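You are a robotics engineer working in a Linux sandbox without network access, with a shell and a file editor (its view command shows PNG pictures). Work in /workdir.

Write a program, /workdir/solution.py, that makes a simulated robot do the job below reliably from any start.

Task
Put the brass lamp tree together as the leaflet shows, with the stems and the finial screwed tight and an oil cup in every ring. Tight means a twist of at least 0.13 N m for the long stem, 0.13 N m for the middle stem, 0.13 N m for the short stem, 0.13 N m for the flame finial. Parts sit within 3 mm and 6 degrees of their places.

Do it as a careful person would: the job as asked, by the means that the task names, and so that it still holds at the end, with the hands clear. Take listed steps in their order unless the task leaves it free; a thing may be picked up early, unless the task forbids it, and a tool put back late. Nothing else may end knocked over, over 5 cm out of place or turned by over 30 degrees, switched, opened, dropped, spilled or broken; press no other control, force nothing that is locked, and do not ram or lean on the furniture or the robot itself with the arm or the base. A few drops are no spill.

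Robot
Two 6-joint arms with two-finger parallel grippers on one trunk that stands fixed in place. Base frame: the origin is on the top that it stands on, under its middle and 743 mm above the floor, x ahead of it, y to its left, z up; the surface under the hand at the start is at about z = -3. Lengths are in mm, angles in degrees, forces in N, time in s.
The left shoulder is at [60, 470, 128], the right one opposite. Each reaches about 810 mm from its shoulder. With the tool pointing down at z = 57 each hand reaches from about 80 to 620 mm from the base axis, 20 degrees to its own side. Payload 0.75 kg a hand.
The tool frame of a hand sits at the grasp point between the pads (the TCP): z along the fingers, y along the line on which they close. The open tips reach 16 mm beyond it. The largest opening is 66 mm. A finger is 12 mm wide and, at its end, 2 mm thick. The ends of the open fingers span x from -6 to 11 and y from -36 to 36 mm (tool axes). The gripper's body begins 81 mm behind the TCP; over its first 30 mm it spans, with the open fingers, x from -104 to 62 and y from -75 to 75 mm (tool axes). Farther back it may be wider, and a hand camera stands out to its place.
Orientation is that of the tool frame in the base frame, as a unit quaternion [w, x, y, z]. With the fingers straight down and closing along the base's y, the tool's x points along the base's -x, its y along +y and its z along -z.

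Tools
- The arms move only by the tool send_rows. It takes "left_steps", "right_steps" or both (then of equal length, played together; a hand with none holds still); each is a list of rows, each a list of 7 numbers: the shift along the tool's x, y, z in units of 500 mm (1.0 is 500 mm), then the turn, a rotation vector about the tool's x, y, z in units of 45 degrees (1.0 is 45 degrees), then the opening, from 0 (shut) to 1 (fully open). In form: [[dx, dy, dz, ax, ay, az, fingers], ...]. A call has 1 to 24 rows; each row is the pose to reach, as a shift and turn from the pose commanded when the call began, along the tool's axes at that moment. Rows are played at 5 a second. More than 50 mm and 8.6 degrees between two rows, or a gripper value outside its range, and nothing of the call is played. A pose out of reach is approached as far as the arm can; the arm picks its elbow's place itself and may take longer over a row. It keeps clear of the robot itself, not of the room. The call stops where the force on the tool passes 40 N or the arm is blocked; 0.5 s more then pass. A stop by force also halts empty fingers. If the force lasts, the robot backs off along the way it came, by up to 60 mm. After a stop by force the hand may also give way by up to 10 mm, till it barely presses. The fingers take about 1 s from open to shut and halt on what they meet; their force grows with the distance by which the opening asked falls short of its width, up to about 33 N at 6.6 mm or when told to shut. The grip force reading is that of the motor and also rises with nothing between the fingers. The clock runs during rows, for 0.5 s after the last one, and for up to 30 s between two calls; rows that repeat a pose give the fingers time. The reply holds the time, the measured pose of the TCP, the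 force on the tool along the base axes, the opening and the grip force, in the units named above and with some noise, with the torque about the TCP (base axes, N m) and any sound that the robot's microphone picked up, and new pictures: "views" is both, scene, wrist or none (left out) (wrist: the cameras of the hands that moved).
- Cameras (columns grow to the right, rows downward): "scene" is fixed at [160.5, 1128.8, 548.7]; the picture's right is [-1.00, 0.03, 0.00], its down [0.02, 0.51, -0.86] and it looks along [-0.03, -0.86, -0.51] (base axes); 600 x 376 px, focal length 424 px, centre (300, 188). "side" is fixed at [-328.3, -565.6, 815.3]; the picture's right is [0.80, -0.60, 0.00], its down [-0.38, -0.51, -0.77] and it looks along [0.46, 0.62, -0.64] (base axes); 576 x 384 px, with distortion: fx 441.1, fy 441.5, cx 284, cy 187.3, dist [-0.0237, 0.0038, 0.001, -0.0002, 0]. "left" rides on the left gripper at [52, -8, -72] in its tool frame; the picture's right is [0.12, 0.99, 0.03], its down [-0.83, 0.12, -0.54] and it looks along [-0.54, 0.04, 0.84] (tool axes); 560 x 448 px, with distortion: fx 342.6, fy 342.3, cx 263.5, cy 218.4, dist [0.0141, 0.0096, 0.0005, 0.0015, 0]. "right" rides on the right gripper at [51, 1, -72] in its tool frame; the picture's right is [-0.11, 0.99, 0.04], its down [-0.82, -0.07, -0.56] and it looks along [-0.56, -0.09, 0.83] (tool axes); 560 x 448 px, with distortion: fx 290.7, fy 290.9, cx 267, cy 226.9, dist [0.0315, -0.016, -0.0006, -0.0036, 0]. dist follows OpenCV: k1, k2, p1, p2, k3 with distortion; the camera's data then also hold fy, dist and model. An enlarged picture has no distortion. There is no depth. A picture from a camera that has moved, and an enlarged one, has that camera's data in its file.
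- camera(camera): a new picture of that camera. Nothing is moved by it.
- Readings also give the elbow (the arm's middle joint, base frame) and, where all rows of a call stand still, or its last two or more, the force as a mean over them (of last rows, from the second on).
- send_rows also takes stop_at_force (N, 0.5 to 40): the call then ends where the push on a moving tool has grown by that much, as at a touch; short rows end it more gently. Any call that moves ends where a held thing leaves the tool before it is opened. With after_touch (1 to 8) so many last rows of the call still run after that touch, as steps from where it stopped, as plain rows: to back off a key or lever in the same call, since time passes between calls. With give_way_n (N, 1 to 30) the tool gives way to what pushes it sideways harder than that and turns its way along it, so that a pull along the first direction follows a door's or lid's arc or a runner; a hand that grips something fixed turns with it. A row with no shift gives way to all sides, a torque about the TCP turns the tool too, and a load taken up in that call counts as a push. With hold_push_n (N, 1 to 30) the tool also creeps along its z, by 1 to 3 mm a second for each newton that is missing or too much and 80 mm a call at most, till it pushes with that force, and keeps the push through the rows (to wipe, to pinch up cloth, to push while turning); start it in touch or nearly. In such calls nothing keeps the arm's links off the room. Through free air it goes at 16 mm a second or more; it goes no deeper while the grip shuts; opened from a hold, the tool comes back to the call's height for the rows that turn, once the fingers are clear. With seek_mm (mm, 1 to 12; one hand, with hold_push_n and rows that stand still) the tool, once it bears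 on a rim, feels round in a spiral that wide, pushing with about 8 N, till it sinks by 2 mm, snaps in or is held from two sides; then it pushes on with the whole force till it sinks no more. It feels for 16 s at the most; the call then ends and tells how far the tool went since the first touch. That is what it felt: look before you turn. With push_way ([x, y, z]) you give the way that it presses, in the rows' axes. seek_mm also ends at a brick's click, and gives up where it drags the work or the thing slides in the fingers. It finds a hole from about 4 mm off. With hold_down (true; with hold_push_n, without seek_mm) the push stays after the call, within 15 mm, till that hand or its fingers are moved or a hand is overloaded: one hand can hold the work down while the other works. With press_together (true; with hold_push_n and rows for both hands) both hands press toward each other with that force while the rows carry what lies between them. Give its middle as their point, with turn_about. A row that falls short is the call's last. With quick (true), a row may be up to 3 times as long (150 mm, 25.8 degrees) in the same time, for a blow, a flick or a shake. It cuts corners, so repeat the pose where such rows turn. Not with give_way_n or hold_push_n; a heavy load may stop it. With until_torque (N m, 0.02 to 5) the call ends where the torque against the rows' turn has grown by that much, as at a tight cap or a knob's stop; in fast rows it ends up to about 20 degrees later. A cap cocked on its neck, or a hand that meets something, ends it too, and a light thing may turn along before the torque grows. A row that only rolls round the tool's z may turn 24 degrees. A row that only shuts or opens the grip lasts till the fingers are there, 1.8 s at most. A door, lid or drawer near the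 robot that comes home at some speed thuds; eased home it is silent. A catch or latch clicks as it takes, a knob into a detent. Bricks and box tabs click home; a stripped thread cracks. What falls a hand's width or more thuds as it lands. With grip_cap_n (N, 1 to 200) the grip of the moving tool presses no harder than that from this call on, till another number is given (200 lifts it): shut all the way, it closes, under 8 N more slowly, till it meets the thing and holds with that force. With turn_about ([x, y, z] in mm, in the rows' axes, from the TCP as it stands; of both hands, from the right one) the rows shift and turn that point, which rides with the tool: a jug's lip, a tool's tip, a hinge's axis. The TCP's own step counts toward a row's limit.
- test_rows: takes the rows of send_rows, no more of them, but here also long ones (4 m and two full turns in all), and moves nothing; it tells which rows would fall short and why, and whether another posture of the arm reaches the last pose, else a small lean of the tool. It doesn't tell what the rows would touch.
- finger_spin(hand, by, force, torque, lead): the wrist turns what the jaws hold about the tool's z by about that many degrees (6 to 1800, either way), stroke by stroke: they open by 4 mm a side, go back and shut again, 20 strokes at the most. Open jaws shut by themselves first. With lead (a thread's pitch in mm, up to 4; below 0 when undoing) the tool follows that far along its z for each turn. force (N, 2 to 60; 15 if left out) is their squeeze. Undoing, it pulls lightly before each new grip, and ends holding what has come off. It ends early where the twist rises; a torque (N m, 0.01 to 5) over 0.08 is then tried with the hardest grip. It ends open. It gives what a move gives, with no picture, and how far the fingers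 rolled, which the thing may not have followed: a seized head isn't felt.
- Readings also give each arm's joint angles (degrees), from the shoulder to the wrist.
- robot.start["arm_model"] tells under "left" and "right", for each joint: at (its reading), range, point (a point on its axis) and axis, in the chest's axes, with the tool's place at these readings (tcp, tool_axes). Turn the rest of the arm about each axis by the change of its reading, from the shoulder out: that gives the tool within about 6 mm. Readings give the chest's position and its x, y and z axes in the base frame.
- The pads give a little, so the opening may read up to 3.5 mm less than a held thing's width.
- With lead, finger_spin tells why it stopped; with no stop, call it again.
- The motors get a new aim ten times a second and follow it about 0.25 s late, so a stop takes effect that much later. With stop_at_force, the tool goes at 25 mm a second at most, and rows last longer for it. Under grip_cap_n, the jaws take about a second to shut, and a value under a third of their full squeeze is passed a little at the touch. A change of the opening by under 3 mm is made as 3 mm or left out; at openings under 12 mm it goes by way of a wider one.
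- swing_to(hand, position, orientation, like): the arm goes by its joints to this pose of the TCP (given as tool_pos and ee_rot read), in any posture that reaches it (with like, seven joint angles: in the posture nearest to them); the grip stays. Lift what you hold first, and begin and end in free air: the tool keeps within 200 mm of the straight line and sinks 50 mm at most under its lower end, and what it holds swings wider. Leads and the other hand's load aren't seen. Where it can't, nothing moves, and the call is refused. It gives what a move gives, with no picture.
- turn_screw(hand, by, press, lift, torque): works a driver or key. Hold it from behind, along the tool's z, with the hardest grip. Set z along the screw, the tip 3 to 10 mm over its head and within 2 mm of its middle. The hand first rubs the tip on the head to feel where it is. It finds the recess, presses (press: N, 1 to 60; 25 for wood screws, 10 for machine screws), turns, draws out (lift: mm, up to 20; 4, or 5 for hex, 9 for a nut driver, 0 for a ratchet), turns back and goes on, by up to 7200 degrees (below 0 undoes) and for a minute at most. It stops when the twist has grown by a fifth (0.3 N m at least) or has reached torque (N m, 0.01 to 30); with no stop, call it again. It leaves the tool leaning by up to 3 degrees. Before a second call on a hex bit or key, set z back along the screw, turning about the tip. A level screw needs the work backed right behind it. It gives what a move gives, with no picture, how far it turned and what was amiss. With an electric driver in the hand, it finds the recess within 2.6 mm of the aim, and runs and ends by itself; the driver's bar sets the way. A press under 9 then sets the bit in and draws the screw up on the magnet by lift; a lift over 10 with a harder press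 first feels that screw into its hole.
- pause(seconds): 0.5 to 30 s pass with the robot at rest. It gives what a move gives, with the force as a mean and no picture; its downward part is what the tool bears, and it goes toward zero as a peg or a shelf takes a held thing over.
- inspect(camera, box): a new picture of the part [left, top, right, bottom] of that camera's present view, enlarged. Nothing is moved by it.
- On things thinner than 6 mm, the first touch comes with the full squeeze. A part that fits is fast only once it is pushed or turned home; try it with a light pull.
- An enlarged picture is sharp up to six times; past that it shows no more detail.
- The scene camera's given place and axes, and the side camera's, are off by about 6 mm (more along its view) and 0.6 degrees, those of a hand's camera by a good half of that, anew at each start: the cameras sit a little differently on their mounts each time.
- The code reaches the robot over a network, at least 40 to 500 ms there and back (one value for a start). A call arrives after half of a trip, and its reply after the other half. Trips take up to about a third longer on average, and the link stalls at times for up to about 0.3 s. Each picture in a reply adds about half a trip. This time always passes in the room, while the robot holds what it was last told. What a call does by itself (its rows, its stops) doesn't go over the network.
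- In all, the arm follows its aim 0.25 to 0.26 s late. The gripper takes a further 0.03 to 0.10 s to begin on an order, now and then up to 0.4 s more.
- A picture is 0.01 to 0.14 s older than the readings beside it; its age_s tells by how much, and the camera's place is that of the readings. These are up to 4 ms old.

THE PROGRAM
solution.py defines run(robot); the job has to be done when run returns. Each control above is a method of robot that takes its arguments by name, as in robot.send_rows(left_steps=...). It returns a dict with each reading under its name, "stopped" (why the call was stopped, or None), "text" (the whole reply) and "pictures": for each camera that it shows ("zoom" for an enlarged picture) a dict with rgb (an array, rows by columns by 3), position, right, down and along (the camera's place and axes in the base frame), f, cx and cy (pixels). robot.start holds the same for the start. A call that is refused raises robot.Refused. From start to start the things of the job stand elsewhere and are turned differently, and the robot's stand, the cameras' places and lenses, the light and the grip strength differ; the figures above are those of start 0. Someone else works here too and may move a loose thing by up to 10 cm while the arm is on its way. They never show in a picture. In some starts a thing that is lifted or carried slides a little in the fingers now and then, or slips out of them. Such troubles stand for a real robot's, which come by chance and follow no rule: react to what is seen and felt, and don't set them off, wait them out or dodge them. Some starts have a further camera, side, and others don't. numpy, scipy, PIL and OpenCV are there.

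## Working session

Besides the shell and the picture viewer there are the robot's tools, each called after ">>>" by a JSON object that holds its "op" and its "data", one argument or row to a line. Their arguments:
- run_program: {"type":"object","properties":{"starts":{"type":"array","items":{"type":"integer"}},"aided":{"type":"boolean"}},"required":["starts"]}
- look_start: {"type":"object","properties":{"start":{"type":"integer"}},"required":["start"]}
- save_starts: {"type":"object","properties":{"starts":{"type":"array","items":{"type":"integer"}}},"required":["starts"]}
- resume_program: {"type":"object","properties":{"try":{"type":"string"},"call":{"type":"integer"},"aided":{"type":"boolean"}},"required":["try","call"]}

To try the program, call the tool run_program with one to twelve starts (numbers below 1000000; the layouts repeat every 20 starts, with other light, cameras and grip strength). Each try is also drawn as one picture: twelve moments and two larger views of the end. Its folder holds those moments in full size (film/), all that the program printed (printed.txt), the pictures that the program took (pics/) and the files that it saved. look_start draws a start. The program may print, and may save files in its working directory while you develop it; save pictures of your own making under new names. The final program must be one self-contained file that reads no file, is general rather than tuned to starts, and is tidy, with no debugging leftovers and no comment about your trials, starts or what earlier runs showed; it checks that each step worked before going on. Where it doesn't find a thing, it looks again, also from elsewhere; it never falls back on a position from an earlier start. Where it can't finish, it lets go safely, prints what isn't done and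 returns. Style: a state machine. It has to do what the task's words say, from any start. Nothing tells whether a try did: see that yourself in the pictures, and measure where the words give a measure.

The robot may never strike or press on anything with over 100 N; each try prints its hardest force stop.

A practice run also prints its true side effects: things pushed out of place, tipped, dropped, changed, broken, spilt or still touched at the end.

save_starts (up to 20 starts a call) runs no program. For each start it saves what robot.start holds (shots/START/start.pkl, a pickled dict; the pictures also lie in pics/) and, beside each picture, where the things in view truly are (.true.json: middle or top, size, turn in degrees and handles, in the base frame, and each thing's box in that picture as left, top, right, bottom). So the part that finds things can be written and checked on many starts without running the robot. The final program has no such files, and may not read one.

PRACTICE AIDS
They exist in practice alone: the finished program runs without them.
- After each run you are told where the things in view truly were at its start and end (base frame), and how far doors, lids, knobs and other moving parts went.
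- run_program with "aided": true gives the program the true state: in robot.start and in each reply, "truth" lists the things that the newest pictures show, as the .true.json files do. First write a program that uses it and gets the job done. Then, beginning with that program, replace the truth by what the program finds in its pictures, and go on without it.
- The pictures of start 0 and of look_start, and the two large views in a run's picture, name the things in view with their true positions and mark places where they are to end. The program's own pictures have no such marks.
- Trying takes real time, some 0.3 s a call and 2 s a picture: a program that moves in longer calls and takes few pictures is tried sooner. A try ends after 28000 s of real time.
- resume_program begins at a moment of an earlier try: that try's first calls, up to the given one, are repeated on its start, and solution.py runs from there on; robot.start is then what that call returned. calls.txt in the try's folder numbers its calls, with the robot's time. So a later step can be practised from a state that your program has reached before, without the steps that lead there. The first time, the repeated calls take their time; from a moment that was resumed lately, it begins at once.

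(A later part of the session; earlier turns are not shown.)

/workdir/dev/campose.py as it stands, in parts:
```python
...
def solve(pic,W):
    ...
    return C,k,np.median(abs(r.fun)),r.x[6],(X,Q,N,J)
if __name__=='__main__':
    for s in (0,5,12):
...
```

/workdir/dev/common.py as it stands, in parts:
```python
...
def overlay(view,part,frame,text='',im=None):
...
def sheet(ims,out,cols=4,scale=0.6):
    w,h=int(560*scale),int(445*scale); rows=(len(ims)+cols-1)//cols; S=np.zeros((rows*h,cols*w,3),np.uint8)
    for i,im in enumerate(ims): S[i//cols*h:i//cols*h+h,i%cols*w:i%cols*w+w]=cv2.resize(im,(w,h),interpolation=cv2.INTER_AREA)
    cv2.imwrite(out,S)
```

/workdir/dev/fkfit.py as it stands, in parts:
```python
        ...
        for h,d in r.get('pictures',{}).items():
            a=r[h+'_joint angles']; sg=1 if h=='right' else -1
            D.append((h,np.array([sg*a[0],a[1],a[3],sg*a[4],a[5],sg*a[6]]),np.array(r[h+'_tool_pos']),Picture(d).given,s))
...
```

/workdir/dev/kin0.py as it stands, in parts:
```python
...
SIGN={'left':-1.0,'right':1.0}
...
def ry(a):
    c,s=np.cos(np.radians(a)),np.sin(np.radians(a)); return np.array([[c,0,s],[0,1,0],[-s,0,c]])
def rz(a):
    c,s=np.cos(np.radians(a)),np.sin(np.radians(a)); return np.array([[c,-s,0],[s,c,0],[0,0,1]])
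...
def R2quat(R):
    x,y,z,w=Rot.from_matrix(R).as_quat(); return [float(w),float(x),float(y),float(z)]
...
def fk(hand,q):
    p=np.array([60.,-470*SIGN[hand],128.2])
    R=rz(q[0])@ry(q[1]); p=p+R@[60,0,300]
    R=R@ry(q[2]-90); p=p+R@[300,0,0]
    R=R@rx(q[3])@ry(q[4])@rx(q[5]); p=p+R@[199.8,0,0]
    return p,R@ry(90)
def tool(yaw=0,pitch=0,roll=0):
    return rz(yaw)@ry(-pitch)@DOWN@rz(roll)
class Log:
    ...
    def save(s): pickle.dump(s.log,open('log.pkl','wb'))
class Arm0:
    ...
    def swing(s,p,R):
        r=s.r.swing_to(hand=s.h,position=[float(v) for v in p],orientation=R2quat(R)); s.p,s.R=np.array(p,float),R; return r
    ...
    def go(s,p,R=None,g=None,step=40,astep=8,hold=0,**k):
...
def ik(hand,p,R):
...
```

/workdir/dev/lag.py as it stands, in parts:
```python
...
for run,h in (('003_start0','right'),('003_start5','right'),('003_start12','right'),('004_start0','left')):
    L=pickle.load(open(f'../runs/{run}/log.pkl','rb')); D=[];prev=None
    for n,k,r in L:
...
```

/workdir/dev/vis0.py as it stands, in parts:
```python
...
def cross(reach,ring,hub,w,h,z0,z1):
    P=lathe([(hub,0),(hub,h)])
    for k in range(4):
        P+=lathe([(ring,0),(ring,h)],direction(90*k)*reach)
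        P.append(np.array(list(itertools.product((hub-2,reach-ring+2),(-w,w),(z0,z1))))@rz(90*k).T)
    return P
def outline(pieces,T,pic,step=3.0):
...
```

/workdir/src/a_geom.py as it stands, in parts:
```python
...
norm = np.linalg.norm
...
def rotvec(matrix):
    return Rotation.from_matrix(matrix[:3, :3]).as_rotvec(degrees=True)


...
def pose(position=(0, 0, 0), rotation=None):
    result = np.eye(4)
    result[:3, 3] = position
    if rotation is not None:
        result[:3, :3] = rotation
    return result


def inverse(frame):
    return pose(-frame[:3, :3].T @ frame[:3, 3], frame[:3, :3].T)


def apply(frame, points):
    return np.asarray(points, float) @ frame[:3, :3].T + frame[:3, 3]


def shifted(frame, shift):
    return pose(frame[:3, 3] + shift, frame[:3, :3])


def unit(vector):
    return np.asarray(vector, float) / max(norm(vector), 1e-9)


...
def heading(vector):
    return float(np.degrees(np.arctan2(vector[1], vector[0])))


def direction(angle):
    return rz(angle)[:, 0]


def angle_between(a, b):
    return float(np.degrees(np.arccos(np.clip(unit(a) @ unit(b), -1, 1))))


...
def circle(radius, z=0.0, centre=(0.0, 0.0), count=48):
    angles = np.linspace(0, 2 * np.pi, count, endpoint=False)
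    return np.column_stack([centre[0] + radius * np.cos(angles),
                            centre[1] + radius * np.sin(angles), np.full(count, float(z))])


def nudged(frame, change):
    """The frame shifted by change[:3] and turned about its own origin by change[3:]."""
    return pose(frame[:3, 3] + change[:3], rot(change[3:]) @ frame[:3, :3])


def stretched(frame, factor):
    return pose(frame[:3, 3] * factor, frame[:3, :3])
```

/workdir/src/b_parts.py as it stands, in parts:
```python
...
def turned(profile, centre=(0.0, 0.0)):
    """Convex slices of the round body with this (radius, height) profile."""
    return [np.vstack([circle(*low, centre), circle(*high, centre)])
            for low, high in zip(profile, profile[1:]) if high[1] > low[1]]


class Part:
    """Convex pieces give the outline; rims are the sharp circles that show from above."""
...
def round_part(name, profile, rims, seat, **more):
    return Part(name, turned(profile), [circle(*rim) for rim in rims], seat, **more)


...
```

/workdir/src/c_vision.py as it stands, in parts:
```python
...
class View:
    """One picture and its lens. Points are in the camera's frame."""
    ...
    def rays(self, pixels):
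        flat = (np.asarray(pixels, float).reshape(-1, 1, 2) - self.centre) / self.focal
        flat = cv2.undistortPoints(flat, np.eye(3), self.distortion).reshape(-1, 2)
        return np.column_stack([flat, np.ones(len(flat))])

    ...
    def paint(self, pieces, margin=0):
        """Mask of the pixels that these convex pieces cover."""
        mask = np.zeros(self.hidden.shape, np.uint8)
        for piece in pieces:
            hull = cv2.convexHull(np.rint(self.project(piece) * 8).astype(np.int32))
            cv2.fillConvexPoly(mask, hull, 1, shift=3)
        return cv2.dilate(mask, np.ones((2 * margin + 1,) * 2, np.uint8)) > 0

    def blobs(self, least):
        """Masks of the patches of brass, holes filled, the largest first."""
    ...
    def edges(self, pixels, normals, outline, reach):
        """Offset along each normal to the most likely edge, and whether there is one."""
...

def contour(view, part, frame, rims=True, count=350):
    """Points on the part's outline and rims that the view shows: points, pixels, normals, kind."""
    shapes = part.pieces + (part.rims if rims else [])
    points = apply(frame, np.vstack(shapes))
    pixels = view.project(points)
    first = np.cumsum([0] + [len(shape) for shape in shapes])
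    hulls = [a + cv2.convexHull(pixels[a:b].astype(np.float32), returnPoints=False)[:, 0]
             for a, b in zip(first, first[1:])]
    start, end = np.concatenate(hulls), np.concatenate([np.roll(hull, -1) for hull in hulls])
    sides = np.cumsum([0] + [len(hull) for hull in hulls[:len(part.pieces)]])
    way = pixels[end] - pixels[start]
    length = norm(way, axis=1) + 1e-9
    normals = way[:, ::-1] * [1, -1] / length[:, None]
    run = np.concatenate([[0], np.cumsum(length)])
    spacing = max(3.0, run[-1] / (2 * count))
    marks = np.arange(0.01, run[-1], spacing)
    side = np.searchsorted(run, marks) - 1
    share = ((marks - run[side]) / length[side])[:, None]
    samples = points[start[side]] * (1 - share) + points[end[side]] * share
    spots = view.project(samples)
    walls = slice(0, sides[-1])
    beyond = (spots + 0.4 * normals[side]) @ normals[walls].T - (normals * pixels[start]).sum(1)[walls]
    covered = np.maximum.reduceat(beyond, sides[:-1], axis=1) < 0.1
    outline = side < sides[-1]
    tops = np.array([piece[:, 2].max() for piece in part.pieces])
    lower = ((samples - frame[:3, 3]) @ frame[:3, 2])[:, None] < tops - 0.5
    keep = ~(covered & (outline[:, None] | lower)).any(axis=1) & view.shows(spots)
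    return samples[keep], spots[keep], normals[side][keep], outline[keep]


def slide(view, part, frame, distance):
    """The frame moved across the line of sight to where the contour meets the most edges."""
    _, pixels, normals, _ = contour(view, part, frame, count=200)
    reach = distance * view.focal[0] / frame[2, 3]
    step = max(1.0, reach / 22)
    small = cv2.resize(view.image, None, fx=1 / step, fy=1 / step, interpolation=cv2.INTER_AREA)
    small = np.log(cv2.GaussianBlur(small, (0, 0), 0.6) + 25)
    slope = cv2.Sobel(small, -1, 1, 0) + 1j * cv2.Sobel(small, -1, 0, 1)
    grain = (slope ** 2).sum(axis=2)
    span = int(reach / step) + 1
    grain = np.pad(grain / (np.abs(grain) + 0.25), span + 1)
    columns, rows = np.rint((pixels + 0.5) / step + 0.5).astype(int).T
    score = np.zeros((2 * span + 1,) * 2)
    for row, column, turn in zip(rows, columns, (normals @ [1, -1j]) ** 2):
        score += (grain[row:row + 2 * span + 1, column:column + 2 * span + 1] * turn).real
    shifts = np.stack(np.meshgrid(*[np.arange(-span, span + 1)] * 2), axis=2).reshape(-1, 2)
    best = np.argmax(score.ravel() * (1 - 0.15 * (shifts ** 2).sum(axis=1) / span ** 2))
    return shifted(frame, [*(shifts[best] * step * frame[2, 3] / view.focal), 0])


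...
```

View /workdir/pics/m1.png

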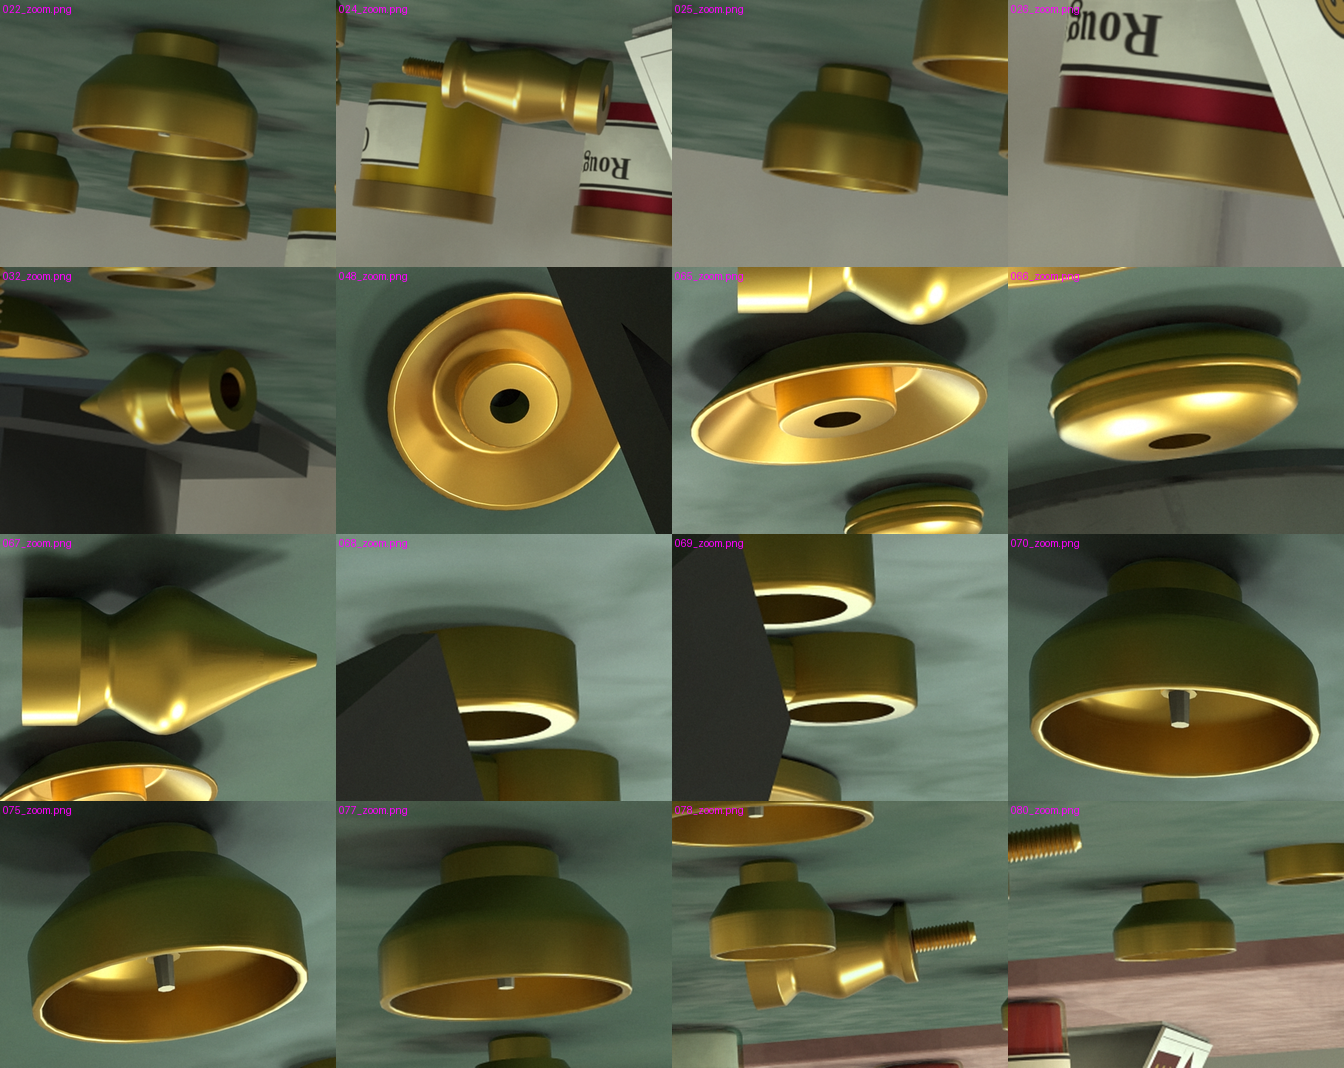

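```bash
cd /workdir && cat > dev/e4.py <<'EOF'
def run(robot):
    robot=Log(robot)
    try: main(robot)
    finally: robot.save()
def zooms(robot,h,nmax,rng):
    v=View(robot.camera(camera=h)['pictures'][h]); C=[]
    for m in v.blobs(250):
        x,y,w,hh=cv2.boundingRect(m.astype(np.uint8))
        if x<4 or y<4 or x+w>556 or y+hh>444: continue
        d=v.given[:3,:3]@v.rays([x+w/2,y+hh/2])[0]
        if d[2]>-0.2: continue
        t=(10-v.given[2,3])/d[2]; P=v.given[:3,3]+t*d
        if t*norm(d)>380 or P[0]>520 or max(w,hh)*t/v.focal[0]<26: continue
        C.append((t*norm(d),[max(0,x-8),max(0,y-8),min(560,x+w+8),min(448,y+hh+8)]))
    C.sort()
    for _,b in C[:nmax]: robot.inspect(camera=h,box=b)
def main(robot):
    rng=np.random.default_rng(int(abs(robot.start['left_tool_pos'][0])*10))
    A={h:Arm0(robot,h) for h in SIGN}
    for h in SIGN: A[h].swing([300,-SIGN[h]*470,240],tool())
    for h in SIGN:
        a=A[h]; n=0; ys=np.linspace(520,40,14)
        while n<14:
            p=np.array([rng.uniform(170,380),-SIGN[h]*ys[n],rng.uniform(110,200)])
            az=heading(p-[60,-470*SIGN[h],0])
            R=tool(az+rng.uniform(-60,60),rng.uniform(-25,35),rng.uniform(-120,120))
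            q=ik(h,p,R)
            if q is None or q[4]<20: continue
            s=SIGN[h]
            try: robot.swing_to(hand=h,position=p.tolist(),orientation=R2quat(R),like=[float(v) for v in (s*q[0],q[1],0,q[2],s*q[3],q[4],s*q[5])])
            except robot.Refused: continue
            a.p,a.R=p,R; n+=1
            robot.pause(seconds=0.6)
            zooms(robot,h,4,rng)
            if n==11:
                for j in range(6):
                    for sg in (1,-1):
                        q2=q.copy(); q2[j]+=3*sg
                        a.go(*fk(h,q2),hold=2); a.go(p,R,step=8,astep=1,hold=3)
                        robot.log[-1][2]['tag']=(j,sg)
                        zooms(robot,h,1,rng)
        a.swing([300,-SIGN[h]*470,240],tool())
EOF
cat dev/kin0.py src/a_geom.py src/c_vision.py dev/e4.py > solution.py; python3 -c "import solution"
```

```text
(no output)
```

>>> {"op": "run_program", "data": {
  "starts": [0,7,12]
}}

```text
start 0: the program ran to its end; ended at 279 s after 253 calls; force stops 0; side effects: none; picture: runs/006_start0/film.png
truly, at the start (base frame, mm): lamp foot middle [239.0, 145.0, 35.0], turned -100.0 degrees; drip dish middle [218.0, 295.0, 5.0], turned -81.0 degrees; lamp collar middle [70.0, -115.0, 5.0], turned 73.0 degrees; large lamp cross middle [278.0, 475.0, 3.0], turned -111.0 degrees; large oil cup middle [152.0, 635.0, 11.0], turned 38.0 degrees; large oil cup middle [253.0, -220.0, 11.0], turned -114.0 degrees; large oil cup middle [416.0, 515.0, 11.0], turned -126.0 degrees; large oil cup middle [366.0, -55.0, 11.0], turned -13.0 degrees; small lamp cross middle [238.0, -21.0, 3.0], turned -30.0 degrees; small oil cup middle [377.0, -304.0, 11.0], turned -123.0 degrees; small oil cup middle [427.0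, 142.0, 11.0], turned 165.0 degrees; small oil cup middle [372.0, -176.0, 11.0], turned 172.0 degrees; small oil cup middle [315.0, -289.0, 11.0], turned -38.0 degrees; crown dish middle [137.0, -196.0, 3.0], turned 41.0 degrees; long stem middle [460.0, -185.0, 14.0], turned -160.0 degrees; middle stem middle [429.0, 246.0, 12.0], turned 171.0 degrees
truly, at the end (base frame, mm): lamp foot middle [239.0, 145.0, 35.0], turned -100.0 degrees; drip dish middle [218.0, 295.0, 5.0], turned -81.0 degrees; lamp collar middle [70.0, -115.0, 5.0], turned 73.0 degrees; large lamp cross middle [278.0, 475.0, 3.0], turned -111.0 degrees; large oil cup middle [152.0, 635.0, 11.0], turned 38.0 degrees; large oil cup middle [253.0, -220.0, 11.0], turned -114.0 degrees; large oil cup middle [416.0, 515.0, 11.0], turned -126.0 degrees; large oil cup middle [366.0, -55.0, 11.0], turned -13.0 degrees; small lamp cross middle [238.0, -21.0, 3.0], turned -30.0 degrees; small oil cup middle [377.0, -304.0, 11.0], turned -123.0 degrees; small oil cup middle [427.0, 142.0, 11.0], turned 165.0 degrees; small oil cup middle [372.0, -176.0, 11.0], turned 172.0 degrees; small oil cup middle [315.0, -289.0, 11.0], turned -38.0 degrees; crown dish middle [137.0, -196.0, 3.0], turned 41.0 degrees; long stem middle [460.0, -185.0, 14.0], turned -160.0 degrees; middle stem middle [429.0, 246.0, 12.0], turned 171.0 degrees

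start 7: the program ran to its end; ended at 187 s after 259 calls; force stops 0; side effects: none; picture: runs/006_start7/film.png
truly, at the start (base frame, mm): lamp foot middle [271.0, 127.0, 34.0], turned -101.0 degrees; drip dish middle [258.0, 296.0, 4.0], turned -128.0 degrees; lamp collar middle [176.0, -192.0, 4.0], turned -150.0 degrees; large lamp cross middle [459.0, 408.0, 2.0], turned -99.0 degrees; large oil cup middle [392.0, -341.0, 10.0], turned -60.0 degrees; large oil cup middle [445.0, 630.0, 10.0], turned -9.0 degrees; large oil cup middle [102.0, -143.0, 10.0], turned 164.0 degrees; large oil cup middle [305.0, -163.0, 10.0], turned 28.0 degrees; small lamp cross middle [228.0, -5.0, 2.0], turned -69.0 degrees; small oil cup middle [423.0, 265.0, 10.0], turned -165.0 degrees; small oil cup middle [20.0, -95.0, 10.0], turned 62.0 degrees; small oil cup middle [219.0, 668.0, 10.0], turned 131.0 degrees; small oil cup middle [34.0, -291.0, 10.0], turned 19.0 degrees; crown dish middle [299.0, -286.0, 2.0], turned -83.0 degrees; long stem middle [358.0, 49.0, 13.0], turned -111.0 degrees; middle stem middle [351.0, -70.0, 12.0], turned 6.0 degrees
truly, at the end (base frame, mm): lamp foot middle [271.0, 127.0, 34.0], turned -101.0 degrees; drip dish middle [258.0, 296.0, 4.0], turned -128.0 degrees; lamp collar middle [176.0, -192.0, 4.0], turned -150.0 degrees; large lamp cross middle [459.0, 408.0, 2.0], turned -99.0 degrees; large oil cup middle [392.0, -341.0, 10.0], turned -60.0 degrees; large oil cup middle [445.0, 630.0, 10.0], turned -9.0 degrees; large oil cup middle [102.0, -143.0, 10.0], turned 164.0 degrees; large oil cup middle [305.0, -163.0, 10.0], turned 28.0 degrees; small lamp cross middle [228.0, -5.0, 2.0], turned -69.0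 degrees; small oil cup middle [423.0, 265.0, 10.0], turned -165.0 degrees; small oil cup middle [20.0, -95.0, 10.0], turned 62.0 degrees; small oil cup middle [219.0, 668.0, 10.0], turned 131.0 degrees; small oil cup middle [34.0, -291.0, 10.0], turned 19.0 degrees; crown dish middle [299.0, -286.0, 2.0], turned -83.0 degrees; long stem middle [358.0, 49.0, 13.0], turned -111.0 degrees; middle stem middle [351.0, -70.0, 12.0], turned 6.0 degrees

start 12: the program ran to its end; ended at 195 s after 256 calls; force stops 0; side effects: none; picture: runs/006_start12/film.png
truly, at the start (base frame, mm): lamp foot middle [288.0, 124.0, 33.0], turned -99.0 degrees; drip dish middle [252.0, 321.0, 5.0], turned -93.0 degrees; lamp collar middle [381.0, -70.0, 5.0], turned -138.0 degrees; large lamp cross middle [331.0, 435.0, 3.0], turned -66.0 degrees; large oil cup middle [127.0, 163.0, 10.0], turned 98.0 degrees; large oil cup middle [335.0, 630.0, 10.0], turned 158.0 degrees; large oil cup middle [409.0, 139.0, 10.0], turned 79.0 degrees; large oil cup middle [2.0, -152.0, 10.0], turned 0.0 degrees; small lamp cross middle [229.0, -16.0, 3.0], turned -51.0 degrees; small oil cup middle [431.0, -340.0, 10.0], turned 84.0 degrees; small oil cup middle [390.0, 66.0, 10.0], turned -10.0 degrees; small oil cup middle [122.0, 65.0, 10.0], turned -25.0 degrees; small oil cup middle [57.0, -304.0, 10.0], turned 5.0 degrees; crown dish middle [127.0, -218.0, 3.0], turned 121.0 degrees; long stem middle [371.0, -146.0, 13.0], turned -47.0 degrees; middle stem middle [219.0, -327.0, 12.0], turned 33.0 degrees
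truly, at the end (base frame, mm): lamp foot middle [288.0, 124.0, 33.0], turned -99.0 degrees; drip dish middle [252.0, 321.0, 5.0], turned -93.0 degrees; lamp collar middle [381.0, -70.0, 5.0], turned -138.0 degrees; large lamp cross middle [331.0, 435.0, 3.0], turned -66.0 degrees; large oil cup middle [127.0, 163.0, 10.0], turned 98.0 degrees; large oil cup middle [335.0, 630.0, 10.0], turned 158.0 degrees; large oil cup middle [409.0, 139.0, 10.0], turned 79.0 degrees; large oil cup middle [2.0, -152.0, 10.0], turned 0.0 degrees; small lamp cross middle [229.0, -16.0, 3.0], turned -51.0 degrees; small oil cup middle [431.0, -340.0, 10.0], turned 84.0 degrees; small oil cup middle [390.0, 66.0, 10.0], turned -10.0 degrees; small oil cup middle [122.0, 65.0, 10.0], turned -25.0 degrees; small oil cup middle [57.0, -304.0, 10.0], turned 5.0 degrees; crown dish middle [127.0, -218.0, 3.0], turned 121.0 degrees; long stem middle [371.0, -146.0, 13.0], turned -47.0 degrees; middle stem middle [219.0, -327.0, 12.0], turned 33.0 degrees
```

```bash
cd /workdir && cat > src/d_model.py <<'EOF'
# --------------------------------------------------------------------------------------
# The arms' geometry, and the errors in it that the pictures reveal
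# --------------------------------------------------------------------------------------

LINKS = np.array([[0, 0, 0], [0, 0, 0], [59.5, 0, 299.95], [299.95, 0, 0], [0, 0, 0], [0, 0, 0]])
AXES = np.array([[0, 0, 1], [0, 1, 0], [0, 1, 0], [1, 0, 0], [0, 1, 0], [1, 0, 0]], float)
ZERO = np.array([0, 0, 90, 0, 0, 0])
HAND_LENGTH = 199.63
LIMITS = np.array([[-175, -104, 2, -175, -105, -175], [175, 70, 178, 175, 126, 175]], float)
MASSES = (1.0, 1.0, 0.8)    # at the elbow, at the wrist and half way along the hand

# How large the errors may be: joint offsets, give under load, shift and turn of the camera.
ERROR_SPREAD = np.array([1.5, 2, 2, 5, 3, 2, 1e-3, .5, .5, 2, 2, 1e-3, 3, 3, 4, .4, .4, .4])


class Linkage:
    """One arm. Joint angles q are those of the motors; the links truly stand a little off."""

    def __init__(self, side, start):
        self.side = side
        self.signs = np.array([-1, 1, 1, -1, 1, -1]) if side == "left" else np.ones(6)
        self.shoulder = np.array([60.0, -470.0 * self.signs[0], 128.0])
        self.errors = np.zeros(len(ERROR_SPREAD))
        self.mount = inverse(self.read_tool(start)) @ View(start["pictures"][side]).given

    def read_tool(self, reply):
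        w, x, y, z = reply[self.side + "_ee_rot"]
        return pose(reply[self.side + "_tool_pos"], Rotation.from_quat([x, y, z, w]).as_matrix())

    def read_joints(self, reply):
        rough = np.delete(reply[self.side + "_joint angles"], 2) * self.signs
        return self.nearest(self.read_tool(reply), rough)

    def links(self, angles):
        """The frames of the six links and of the tool."""
        frames = [pose(self.shoulder)]
        for link, axis, angle in zip(LINKS, AXES, angles - ZERO):
            frames.append(frames[-1] @ pose(link, rot(axis * angle)))
        return np.array(frames[1:] + [frames[-1] @ pose([HAND_LENGTH, 0, 0], ry(90))])

    def pivots(self, frames):
        """A point on each joint's axis, and the axes."""
        return frames[:6, :3, 3], np.einsum("nij,nj->ni", frames[:6, :3, :3], AXES)

    def loads(self, q):
        """The moment of the arm's weight about each joint, in arbitrary units."""
        frames = self.links(q)
        origins, axes = self.pivots(frames)
        centres = np.array([origins[2], origins[3], (origins[3] + frames[6, :3, 3]) / 2])
        beyond = np.array(MASSES) * (np.arange(6)[:, None] < [2, 3, 6])
        lever = (beyond[..., None] * (centres - origins[:, None])).sum(axis=1)
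        return (lever[:, 0] * axes[:, 1] - lever[:, 1] * axes[:, 0]) / 540

    def bent(self, q):
        return q + self.errors[:6] + self.errors[6:12] * self.loads(q)

    def tool(self, q):
        return self.links(self.bent(q))[6]

    def eye(self):
        """The camera in the tool's frame."""
        return self.mount @ pose(self.errors[12:15], rot(self.errors[15:]))

    def postures(self, tool):
        """Angles of the ideal links that give this tool pose: one set for each bend of the wrist."""
        wrist = tool[:3, 3] - HAND_LENGTH * tool[:3, 2] - self.shoulder
        upper, fore, span = norm(LINKS[2]), norm(LINKS[3]), norm(wrist)
        if not 50 < span < upper + fore:
            return []
        crank = heading(LINKS[2, [2, 0]])
        rise = np.degrees(np.arccos((upper ** 2 + span ** 2 - fore ** 2) / (2 * upper * span)))
        bend = np.degrees(np.arccos((upper ** 2 + fore ** 2 - span ** 2) / (2 * upper * fore)))
        arm = [heading(wrist), angle_between(wrist, UP) - rise - crank, 180 - bend + crank]
        rest = (rz(arm[0]) @ ry(arm[1] + arm[2] - 90)).T @ tool[:3, :3] @ ry(-90)
        return [np.array(arm + [heading([-way * rest[2, 0], way * rest[1, 0]]),
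                                way * angle_between(rest[:, 0], AXES[3]),
                                heading(way * rest[0, [2, 1]])]) for way in (1, -1)]

    def nearest(self, tool, like):
        return min(self.postures(tool), key=lambda q: norm(q - like), default=like)

    def unbent(self, angles):
        q = angles - self.errors[:6]
        return q + angles - self.bent(q)


class Thing:
    """A part that rests on the table; place holds its x, y and heading."""

    def __init__(self, part, place):
        self.part, self.place = part, np.array(place, float)


Sighting = collections.namedtuple("Sighting", "linkage q loads thing frame information")


def mismatch(part, expected, seen):
    """Shift and turn from one frame to another; a round part's spin does not count."""
    if part.rings:
        turn = rotvec(seen[:3, :3] @ expected[:3, :3].T)
    else:
        turn = np.degrees(np.cross(expected[:3, 2], seen[:3, 2]))
    return np.concatenate([seen[:3, 3] - expected[:3, 3], turn])


class Calibration:
    """Adjusts the arms' errors, the table's height, the kit's size and the things' places."""

    def __init__(self, linkages):
        self.linkages = linkages
        self.table, self.scale = -4.0, 0.96
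        self.sightings = []
        self.start = self.values()
        self.spread = np.concatenate([ERROR_SPREAD, ERROR_SPREAD, [6.0, 0.06]])

    def values(self):
        return np.concatenate([arm.errors for arm in self.linkages] + [[self.table, self.scale]])

    def frame_of(self, thing):
        x, y, yaw = thing.place
        turn = rz(yaw) @ ry(thing.part.lying or 0)
        return pose([x, y, self.table - self.scale * (thing.part.points @ turn[2]).min()], turn)

    def to_camera(self, camera, frame):
        """Where a part of nominal size would have to be to look the same."""
        return stretched(inverse(camera) @ frame, 1 / self.scale)

    def add(self, linkage, q, thing, match):
        sight = match.frame[:3, 3]
        doubt = np.diag([0.3 + 0.002 * norm(sight)] * 3 + [0.5] * 3) ** 2
        doubt[:3, :3] += np.outer(sight, sight) * 0.006 ** 2
        doubt += np.linalg.inv(match.information / 4 + np.eye(6) * 1e-4)
        self.sightings.append(Sighting(linkage, q, linkage.loads(q), thing, match.frame, np.linalg.inv(doubt)))

    def linearise(self, sighting):
        """What is left unexplained of a sighting, and its slopes by the values and the place."""
        arm, thing = sighting.linkage, sighting.thing
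        frames = arm.links(sighting.q + arm.errors[:6] + arm.errors[6:12] * sighting.loads)
        camera, frame = frames[6] @ arm.eye(), self.frame_of(thing)
        expected, back = self.to_camera(camera, frame), camera[:3, :3].T
        origins, axes = arm.pivots(frames)
        origins, axes = np.vstack([origins, [camera[:3, 3]] * 3]), np.vstack([axes, back])
        turns = -np.vstack([back @ np.radians(np.cross(axes, frame[:3, 3] - origins)).T / self.scale,
                            back @ axes.T])
        own = np.hstack([turns[:, :6], turns[:, :6] * sighting.loads, -np.eye(6, 3) / self.scale, turns[:, 6:]])
        shift = np.eye(6, 3) @ back / self.scale
        by_scale = shift @ (camera[:3, 3] - [*thing.place[:2], self.table]) / self.scale
        by_values = np.column_stack([own * (arm is other) for other in self.linkages] + [shift[:, 2], by_scale])
        by_yaw = mismatch(thing.part, expected, nudged(expected, np.concatenate([[0, 0, 0], back[:, 2]])))
        return mismatch(thing.part, expected, sighting.frame), by_values, np.column_stack([shift[:, :2], by_yaw])

    def adjust(self, widths=(40, 6, 4)):
        things = list(dict.fromkeys(sighting.thing for sighting in self.sightings))
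        size = len(self.spread)
        for width in widths:
            normal = np.diag(np.concatenate([self.spread ** -2, np.full(3 * len(things), 1e-4)]))
            pull = np.concatenate([(self.start - self.values()) / self.spread ** 2, np.zeros(3 * len(things))])
            for sighting in self.sightings:
                left, by_values, by_place = self.linearise(sighting)
                slopes = np.hstack([by_values, by_place])
                weight = sighting.information / (1 + left @ sighting.information @ left / width ** 2)
                used = np.r_[:size, size + 3 * things.index(sighting.thing) + np.arange(3)]
                normal[np.ix_(used, used)] += slopes.T @ weight @ slopes
                pull[used] += slopes.T @ weight @ left
            change = np.linalg.solve(normal, pull)
            for arm, step in zip(self.linkages, change[:size - 2].reshape(2, -1)):
                arm.errors += step
            self.table, self.scale = self.table + change[size - 2], self.scale + change[size - 1]
            for thing, step in zip(things, change[size:].reshape(-1, 3)):
                thing.place += step


def on_level(view, camera, pixels, height):
    """Where the rays of these pixels meet a level plane."""
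    rays = view.rays(pixels) @ camera[:3, :3].T
    return camera[:3, 3] + rays * (height - camera[2, 3]) / np.minimum(rays[:, 2:], -0.05)


def identify(view, camera, mask, parts, calibration):
    """The part that explains a patch of brass best: score, thing and match."""
    pixels = np.argwhere(mask)[::7, ::-1]
    best = (0.0, None, None)
    for part in parts:
        resting = calibration.frame_of(Thing(part, [0, 0, 0]))
        middle = apply(resting, [0, 0, (0.4 if part.lying else 0.6) * min(part.height, 20 + 50 * bool(part.lying))])
        ground = on_level(view, camera, pixels, middle[2])
        centre = ground.mean(axis=0)
        yaw = heading(max(ground - centre, key=norm))
        thing = Thing(part, [*(centre - rz(yaw) @ middle)[:2], yaw])
        frame = guess = calibration.to_camera(camera, calibration.frame_of(thing))
        for _ in range(2):
            drawn = np.argwhere(view.paint([apply(frame, piece) for piece in part.pieces]))[::7, ::-1]
            if not 0.4 < len(drawn) / len(pixels) < 2.5:
                break
            seen, meant = (unit(view.rays(p.mean(axis=0))[0]) for p in (pixels, drawn))
            distance = norm(apply(frame, apply(inverse(resting), middle)))
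            frame = shifted(frame, distance * (seen * np.sqrt(len(drawn) / len(pixels)) - meant))
        else:
            match = fit(view, part, frame, (24, 16, 10, 6), (20, 20, 20, 5, 5, 5))
            match = fit(view, part, match.frame)
            drawn = view.paint([apply(match.frame, piece) for piece in part.pieces])
            size = np.log(norm(match.frame[:3, 3]) / norm(guess[:3, 3]))
            score = match.quality * ((drawn & mask).sum() / (drawn | mask).sum()) * np.exp(-(size / 0.2) ** 2)
            best = max(best, (score, thing, match), key=lambda entry: entry[0])
    return best


EOF
cat > dev/ident.py <<'EOF'
exec(open('/workdir/dev/common.py').read())
def load(run):
    L=pickle.load(open(f'runs/{run}/log.pkl','rb')); st=L[0][2]
    A={h:Linkage(h,st) for h in ('left','right')}; last=st; Z=[]; tag=None
    for i,(c,k,r) in enumerate(L):
        if 'left_tool_pos' in r: last=r; tag=r.get('tag')
        if c=='inspect' and k['camera'] in A:
            a=A[k['camera']]; p=r['pictures']['zoom']
            given=pose(p['position'],Rotation.from_matrix(np.column_stack([p['right'],p['down'],p['along']])).as_matrix())
            Z.append(dict(i=i,arm=a,pic=p,q=a.nearest(given@inverse(a.mount),a.read_joints(last)),tag=tag))
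    return A,Z
def central(view):
    B=view.blobs(2000)
    if not B: return None
    return max(B,key=lambda m:m.sum()**.5-norm(np.argwhere(m).mean(0)[::-1]-view.size/2))
if __name__=='__main__':
    run=sys.argv[1]; A,Z=load(run); C=Calibration(list(A.values())); T=[]; ims=[]; out=[]
    t0=time.time()
    for z in Z:
        v=View(z['pic']); v.rgb=z['pic']['rgb']; a=z['arm']; cam=a.tool(z['q'])@a.eye(); m=central(v)
        if m is None: continue
        s,t,match=identify(v,cam,m,KIT,C)
        if t is None: continue
        if not z['tag']: ims.append((s,overlay(v,t.part,match.frame,f"{z['i']} {t.part.name} s{s:.2f} q{match.quality:.2f}")))
        if s>0.35:
            same=[u for u in T if u.part is t.part and norm(u.place[:2]-t.place[:2])<35]
            if same:
                u=same[0]
                if t.part.rings: match=match._replace(frame=match.frame@pose(rotation=rz(90*round((u.place[2]-t.place[2])/90))))
                t=u
            else: T.append(t)
            C.add(a,z['q'],t,match); C.adjust(); out.append((z['i'],t.part.name,T.index(t),match.frame,s))
    print(time.time()-t0,len(Z),len(C.sightings),C.table,C.scale)
    for a in A.values(): print(a.errors)
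    for t in sorted(T,key=lambda t:t.part.name): print(T.index(t),t.part.name,t.place.round(0),sum(s.thing is t for s in C.sightings),end=' | ')
    pickle.dump((out,[t.place for t in T]),open(f'runs/{run}/ident.pkl','wb'))
    ims.sort(key=lambda e:e[0]); sheet([i for s,i in ims[::len(ims)//20][:20]],f'pics/id_{run}.png',5,0.55)
EOF
python3 dev/ident.py 006_start0 > /tmp/o0 & python3 dev/ident.py 006_start12 > /tmp/o1; wait; cat /tmp/o0 /tmp/o1
```

```text
43.64628529548645 93 68 -4.721160716106124 1.0107910362553556
[ 0.51 -1.4   1.34 -3.81 -1.   -1.84  0.    0.43 -0.14  0.21 -1.42  0.   -2.2   2.26  0.65  0.42 -0.09 -0.12]
[ 1.06  0.6  -0.36 -1.82  0.72  0.99  0.   -0.2   0.37  1.73  0.35  0.   -0.78 -5.53 -3.75 -0.23  0.15  0.17]
8 collar [  65. -119. -148.] 2 | 13 collar [ 368. -172.   50.] 1 | 9 crown dish [ 129. -198. -154.] 3 | 12 finial [ 182. -264. -156.] 2 | 4 foot [235. 143. -24.] 1 | 0 large cup [413. 508.  14.] 1 | 5 large cup [358. -60. -44.] 14 | 7 large cup [ 249. -223.   68.] 4 | 14 long stem [ 493. -171. -159.] 1 | 1 middle stem [462. 234. 171.] 3 | 3 small cross [ 231.  -25. -120.] 21 | 2 small cup [421. 138. 108.] 4 | 6 small cup [ 364. -178.   94.] 4 | 10 small cup [ 370. -305.   54.] 4 | 11 small cup [ 309. -291.   85.] 3 | 46.22011733055115 96 77 -3.701959978971726 0.9335717364933311
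[-0.95  1.23 -1.88  4.13 -0.15  0.84  0.    0.36  0.5   1.16  1.79 -0.   -5.76  1.7  -1.05  0.77 -0.09  0.15]
[-1.99 -0.39  1.04  3.58 -0.25  1.77  0.   -0.17 -0.51  0.02  2.14  0.   -1.99  6.28 -1.62  1.62 -0.16  0.1 ]
10 collar [391.  68. 159.] 1 | 19 collar [386. -68.  57.] 2 | 15 crown dish [ 127. -216.  -49.] 16 | 3 drip dish [ 258.  321. -108.] 3 | 11 drip dish [298. 122. 170.] 2 | 1 finial [176. 611.  68.] 1 | 5 foot [292. 123. -65.] 2 | 12 foot [ 380. -562.  -85.] 1 | 0 large cross [339. 437. -66.] 3 | 2 large cup [ 339.  625. -112.] 2 | 4 large cup [137. 163. -92.] 2 | 6 large cup [412. 141. 144.] 17 | 20 large cup [   7. -147.  -15.] 2 | 18 long stem [ 346. -115.  -48.] 3 | 13 middle stem [ 191. -344.   33.] 3 | 17 short stem [ 325. -207.  120.] 4 | 8 small cross [ 232.  -14. -142.] 2 | 7 small cup [393.  70. 124.] 3 | 9 small cup [ 129.   68. -136.] 3 | 14 small cup [ 430. -342. -147.] 3 | 16 small cup [  61. -301.  -19.] 2 | 
```

View /workdir/pics/id_006_start0.png

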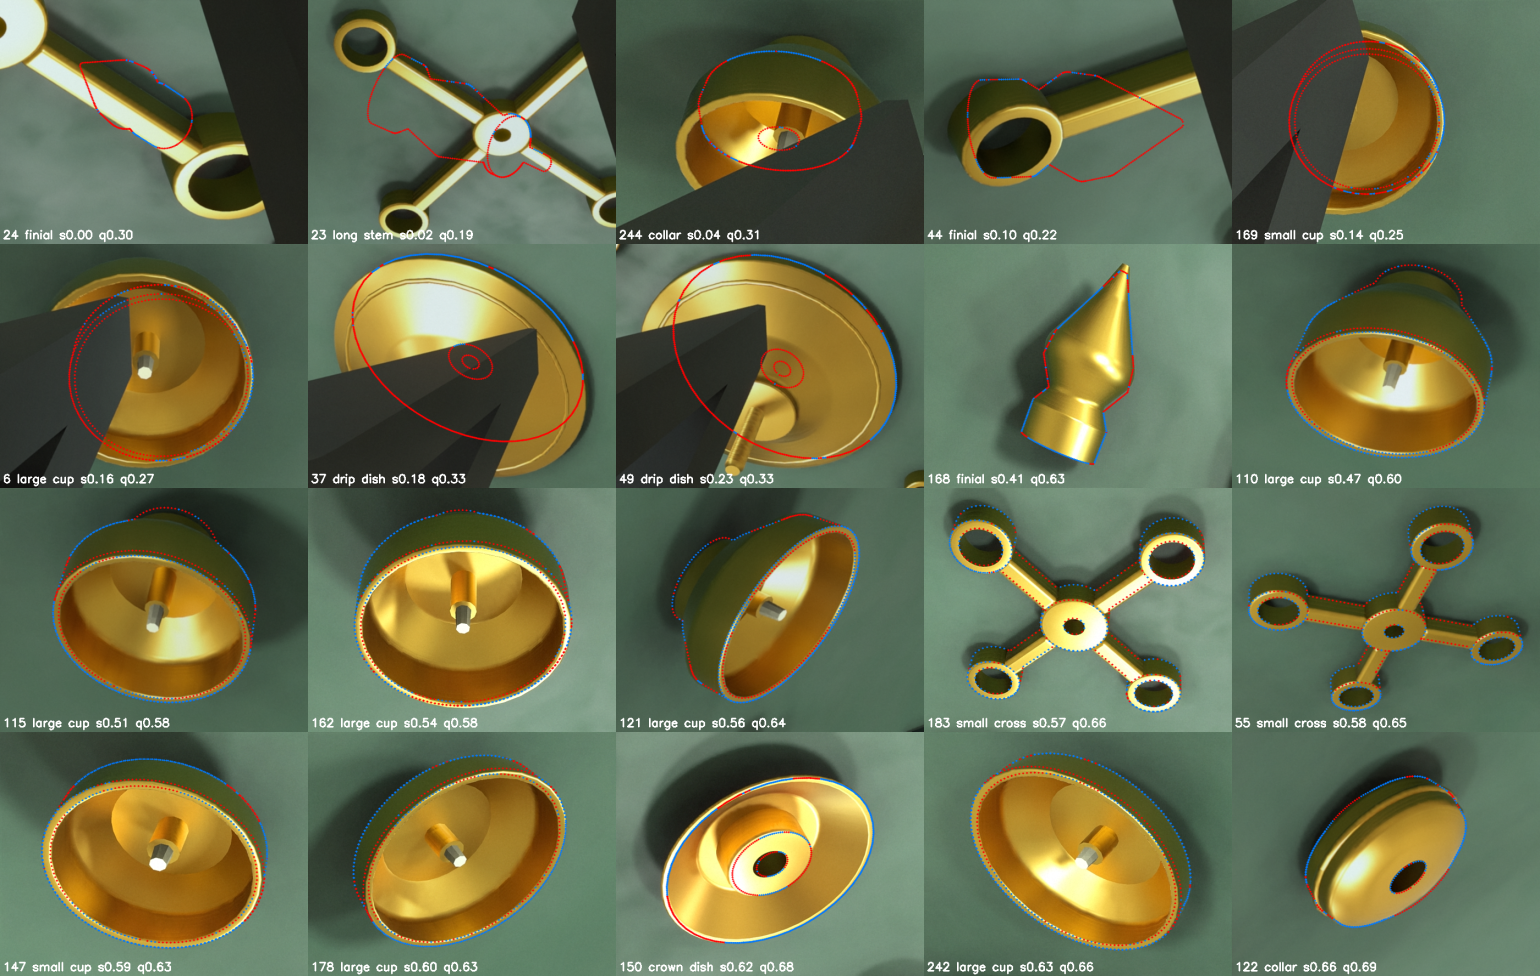

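```bash
cd /workdir && python3 dev/ident.py 006_start7 > /dev/null & cd /workdir; cat > dev/dims.py <<'EOF'
exec(open('/workdir/dev/ident.py').read().split("if __name__")[0])
import inspect as _i
src=open('/workdir/src/c_vision.py').read(); src=src[src.index('def contour('):src.index('def slide(')]
exec(src.replace('def contour(','def contour2(').replace('return samples[keep], spots[keep], normals[side][keep], outline[keep]','return samples[keep], spots[keep], normals[side][keep], outline[keep],start[side][keep],end[side][keep],share[keep]'))
def cup(p):
    rs,hs,r1,r2,h2,r3,H,ri=p
    return round_part('c',[(rs,0),(rs,hs),(r1,hs),(r2,h2),(r3,H)],[(r3,H),(ri,H)],hs)
def stem(p):
    rb,hb,rn,zn,rw,zw,rn2,zn2,rf,zf,H,rs,top=p
    return round_part('s',[(rb,0),(rb,hb),(rn,zn),(rw,zw),(rn2,zn2),(rf,zf),(rf,H),(rs,H),(rs,top)],[(rf,H)],H)
def crs(p):
    reach,ring,bore,hub,h,hole,w,z0,z1=p
    rings=[direction(90*k)*reach for k in range(4)]
    pieces=turned([(hub,0),(hub,h)]); rims=[circle(hub,h),circle(hole,h)]
    bar=np.array([(x,y,z) for x in (hub-2,reach-ring+2) for y,z in [(-w,z0),(w,z0),(-w,z1),(w,z1)]])
    for k,m in enumerate(rings):
        pieces+=turned([(ring,0),(ring,h)],m)+[bar@rz(90*k).T]; rims+=[circle(ring,h,m),circle(bore,h,m)]
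    return Part('x',pieces,rims,h,rings=rings)
def dish(p):
    r0,r,H,ri,rh,hh,hole=p
    return round_part('d',[(r0,0),(r,H)],[(r,H),(ri,H),(rh,hh),(hole,hh)],hh)
def collar(p):
    r0,r1,z1,r2,z2,z3,r4,z4,r5,H,hole=p
    return round_part('c',[(r0,0),(r1,z1),(r2,z2),(r2,z3),(r4,z4),(r5,H)],[(hole,H)],H)
def finial(p):
    rb,hb,rn,zn,r1,z1,r2,z2,r3,z3,rt,H=p
    return round_part('f',[(rb,0),(rb,hb),(rn,zn),(r1,z1),(r2,z2),(r3,z3),(rt,H)],[],H)
def foot(p):
    r,h,rf,H,rs,top=p
    return round_part('f',[(r,0),(r,h),(58,9),(35,20),(rf,32),(rf,H),(rs,H),(rs,top)],[(r,h),(rf,H),(rs-.4,top)],H)
M={'large cup':(cup,[10.2,7,14,20.8,16,21.2,24,19.7],5),'small cup':(cup,[8.1,7,11.7,17,15.5,17.2,24,15.7],5),
'long stem':(stem,[15.7,10,11.3,15.3,17,33.9,10.8,58.8,14.5,63,66,3.8,89],12),'middle stem':(stem,[14.5,9.7,10.7,15.2,15.6,28.2,9.7,46.1,13.5,50,53.5,3.8,76],12),
'short stem':(stem,[13.9,9.5,10.3,14.2,14,23.3,9.3,31.7,12.7,36.5,40.4,3.8,62],12),
'large cross':(crs,[85,14.3,10.7,14.4,10.3,4.4,3.2,2,8],0),'small cross':(crs,[53,12.4,8.7,14.4,10.3,4.4,3.2,2,8],0),
'drip dish':(dish,[47,60,15,58.3,11.5,15,4.4],1),'crown dish':(dish,[17,30,10.3,28.5,11.8,10.3,4.4],1),
'collar':(collar,[12,17,3,18,6.5,8.5,17,12,12,15,4.4],3),'finial':(finial,[11.5,10,8.5,15,13,25,10,32,5,42,1,52],11),'foot':(foot,[70,5.7,19.5,36,3.8,76],0)}
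if os.path.exists('dev/dims.pkl'):
    for k,v in pickle.load(open('dev/dims.pkl','rb')).items():
        if len(v)==len(M[k][1]): M[k]=(M[k][0],v,M[k][2])
if __name__=='__main__':
  obs={k:[] for k in M}
  for run in ('006_start0','006_start7','006_start12'):
    A,Z=load(run); Z={z['i']:z for z in Z}
    for i,name,ti,fr,s in pickle.load(open(f'runs/{run}/ident.pkl','rb'))[0]:
        if not Z[i]['tag']: obs[name].append([Z[i]['pic'],fr,s])
  res={}; ims=[]
  for name,(f,p,fix) in M.items():
    p=np.array(p,float); p0=p.copy(); O=sorted(obs[name],key=lambda o:-o[2])[:16]; O=[o for o in O if o[2]>0.72*O[0][2]]
    for o in O: rgb=o[0]['rgb']; o[0]=View(o[0]); o[0].rgb=rgb
    for reach in (5,4,4,3,3,2,2,2):
        part=f(p); V=np.vstack(part.pieces+part.rims); dV=[]
        for k in range(len(p)):
            e=p.copy(); e[k]+=.01; P=f(e); dV.append((np.vstack(P.pieces+P.rims)-V)/.01)
        dV=np.array(dV); w0=np.full(len(p),20.); w0[fix]=1e8; H=np.diag(w0); g=w0*(p0-p); keep=[]
        for o in O:
            v,fr=o[:2]; X,uv,n,ol,a,b,sh=contour2(v,part,fr); off,ok=v.edges(uv,n,ol,reach)
            push=np.column_stack([n,-(n*X[:,:2]).sum(1)/X[:,2]])*v.focal[0]/X[:,2:]
            J=np.hstack([push,np.radians(np.cross(X-fr[:3,3],push))]); K=np.einsum('kni,ni->nk',dV[:,a]*(1-sh)+dV[:,b]*sh,push@fr[:3,:3])
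            w=ok/(1+(off/(reach/2))**2)**2; Hi=np.linalg.inv(J.T@(J*w[:,None])+np.diag([.1,.1,.1,5,5,5])); B=J.T@(K*w[:,None]); gj=J.T@(w*off)
            H+=K.T@(K*w[:,None])-B.T@Hi@B; g+=K.T@(w*off)-B.T@Hi@gj; keep.append((Hi,B,gj)); o[2]=np.mean(ok&(abs(off)<1.2))
        d=np.linalg.solve(H,g); p+=d
        for o,(Hi,B,gj) in zip(O,keep): o[1]=nudged(o[1],Hi@(gj-B@d))
    print(name,p,np.array([o[2] for o in O])); res[name]=p
    if O: o=O[len(O)//2]; ims.append(overlay(o[0],f(p),o[1],name))
  pickle.dump(res,open('dev/dims.pkl','wb')); sheet(ims,'pics/dims.png',4,0.7)
EOF
wait; python3 dev/dims.py
```

```text
large cup [ 9.96  7.   14.   20.93 15.99 21.2  23.82 19.79] [0.96 0.58 0.73 0.75 0.52 0.5 ]
small cup [ 7.82  7.1  11.65 17.23 15.2  17.2  24.39 15.71] [0.96 0.96 0.84 0.96 0.68 0.97 0.95 0.95 0.56 0.52 0.47 0.51 0.46]
long stem [15.79  9.93 11.56 15.19 16.77 34.08 10.75 58.92 14.72 63.33 66.42  3.81 89.  ] [0.72 0.68 0.76 0.6  0.61 0.64]
middle stem [14.65  9.39 10.64 14.63 15.36 28.5   9.53 46.12 13.57 50.51 54.19  4.05 76.  ] [0.84 0.86 0.78 0.7  0.79 0.63 0.77 0.7  0.75 0.61 0.7  0.76 0.64]
short stem [13.91  9.44 10.21 14.12 13.73 23.03  9.08 32.15 12.67 36.59 40.47  4.05 62.  ] [0.81 0.84 0.76 0.72 0.77 0.71 0.72 0.6 ]
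large cross [85.   14.64 10.92 14.62 10.49  4.49  4.08  1.57  9.28] [0.88 0.91 0.95]
small cross [53.   12.4   8.73 14.47 10.67  4.48  3.94  1.6   9.69] [0.9  0.87 0.86 0.91 0.87 0.83 0.8  0.78 0.73]
drip dish [47.   60.   14.95 58.65 11.75 15.05  4.68] [0.93 0.92 0.63 0.92 0.64]
crown dish [16.85 30.   10.16 28.4  11.81 10.26  4.76] [0.92 0.93 0.93 0.81 0.79 0.79 0.72]
collar [11.6  16.96  3.09 18.    7.32  8.03 16.98 11.42 11.28 14.44  4.44] [0.93 0.92 0.9  0.91 0.91 0.86 0.83 0.88 0.86 0.68]
finial [11.34 10.16  8.04 15.67 13.04 24.82  9.66 31.8   5.04 42.    1.24 52.  ] [0.71 0.67 0.6 ]
foot [70.    6.66 19.59 35.76  3.58 75.93] [0.94 0.83 0.73 0.77 0.78]
```

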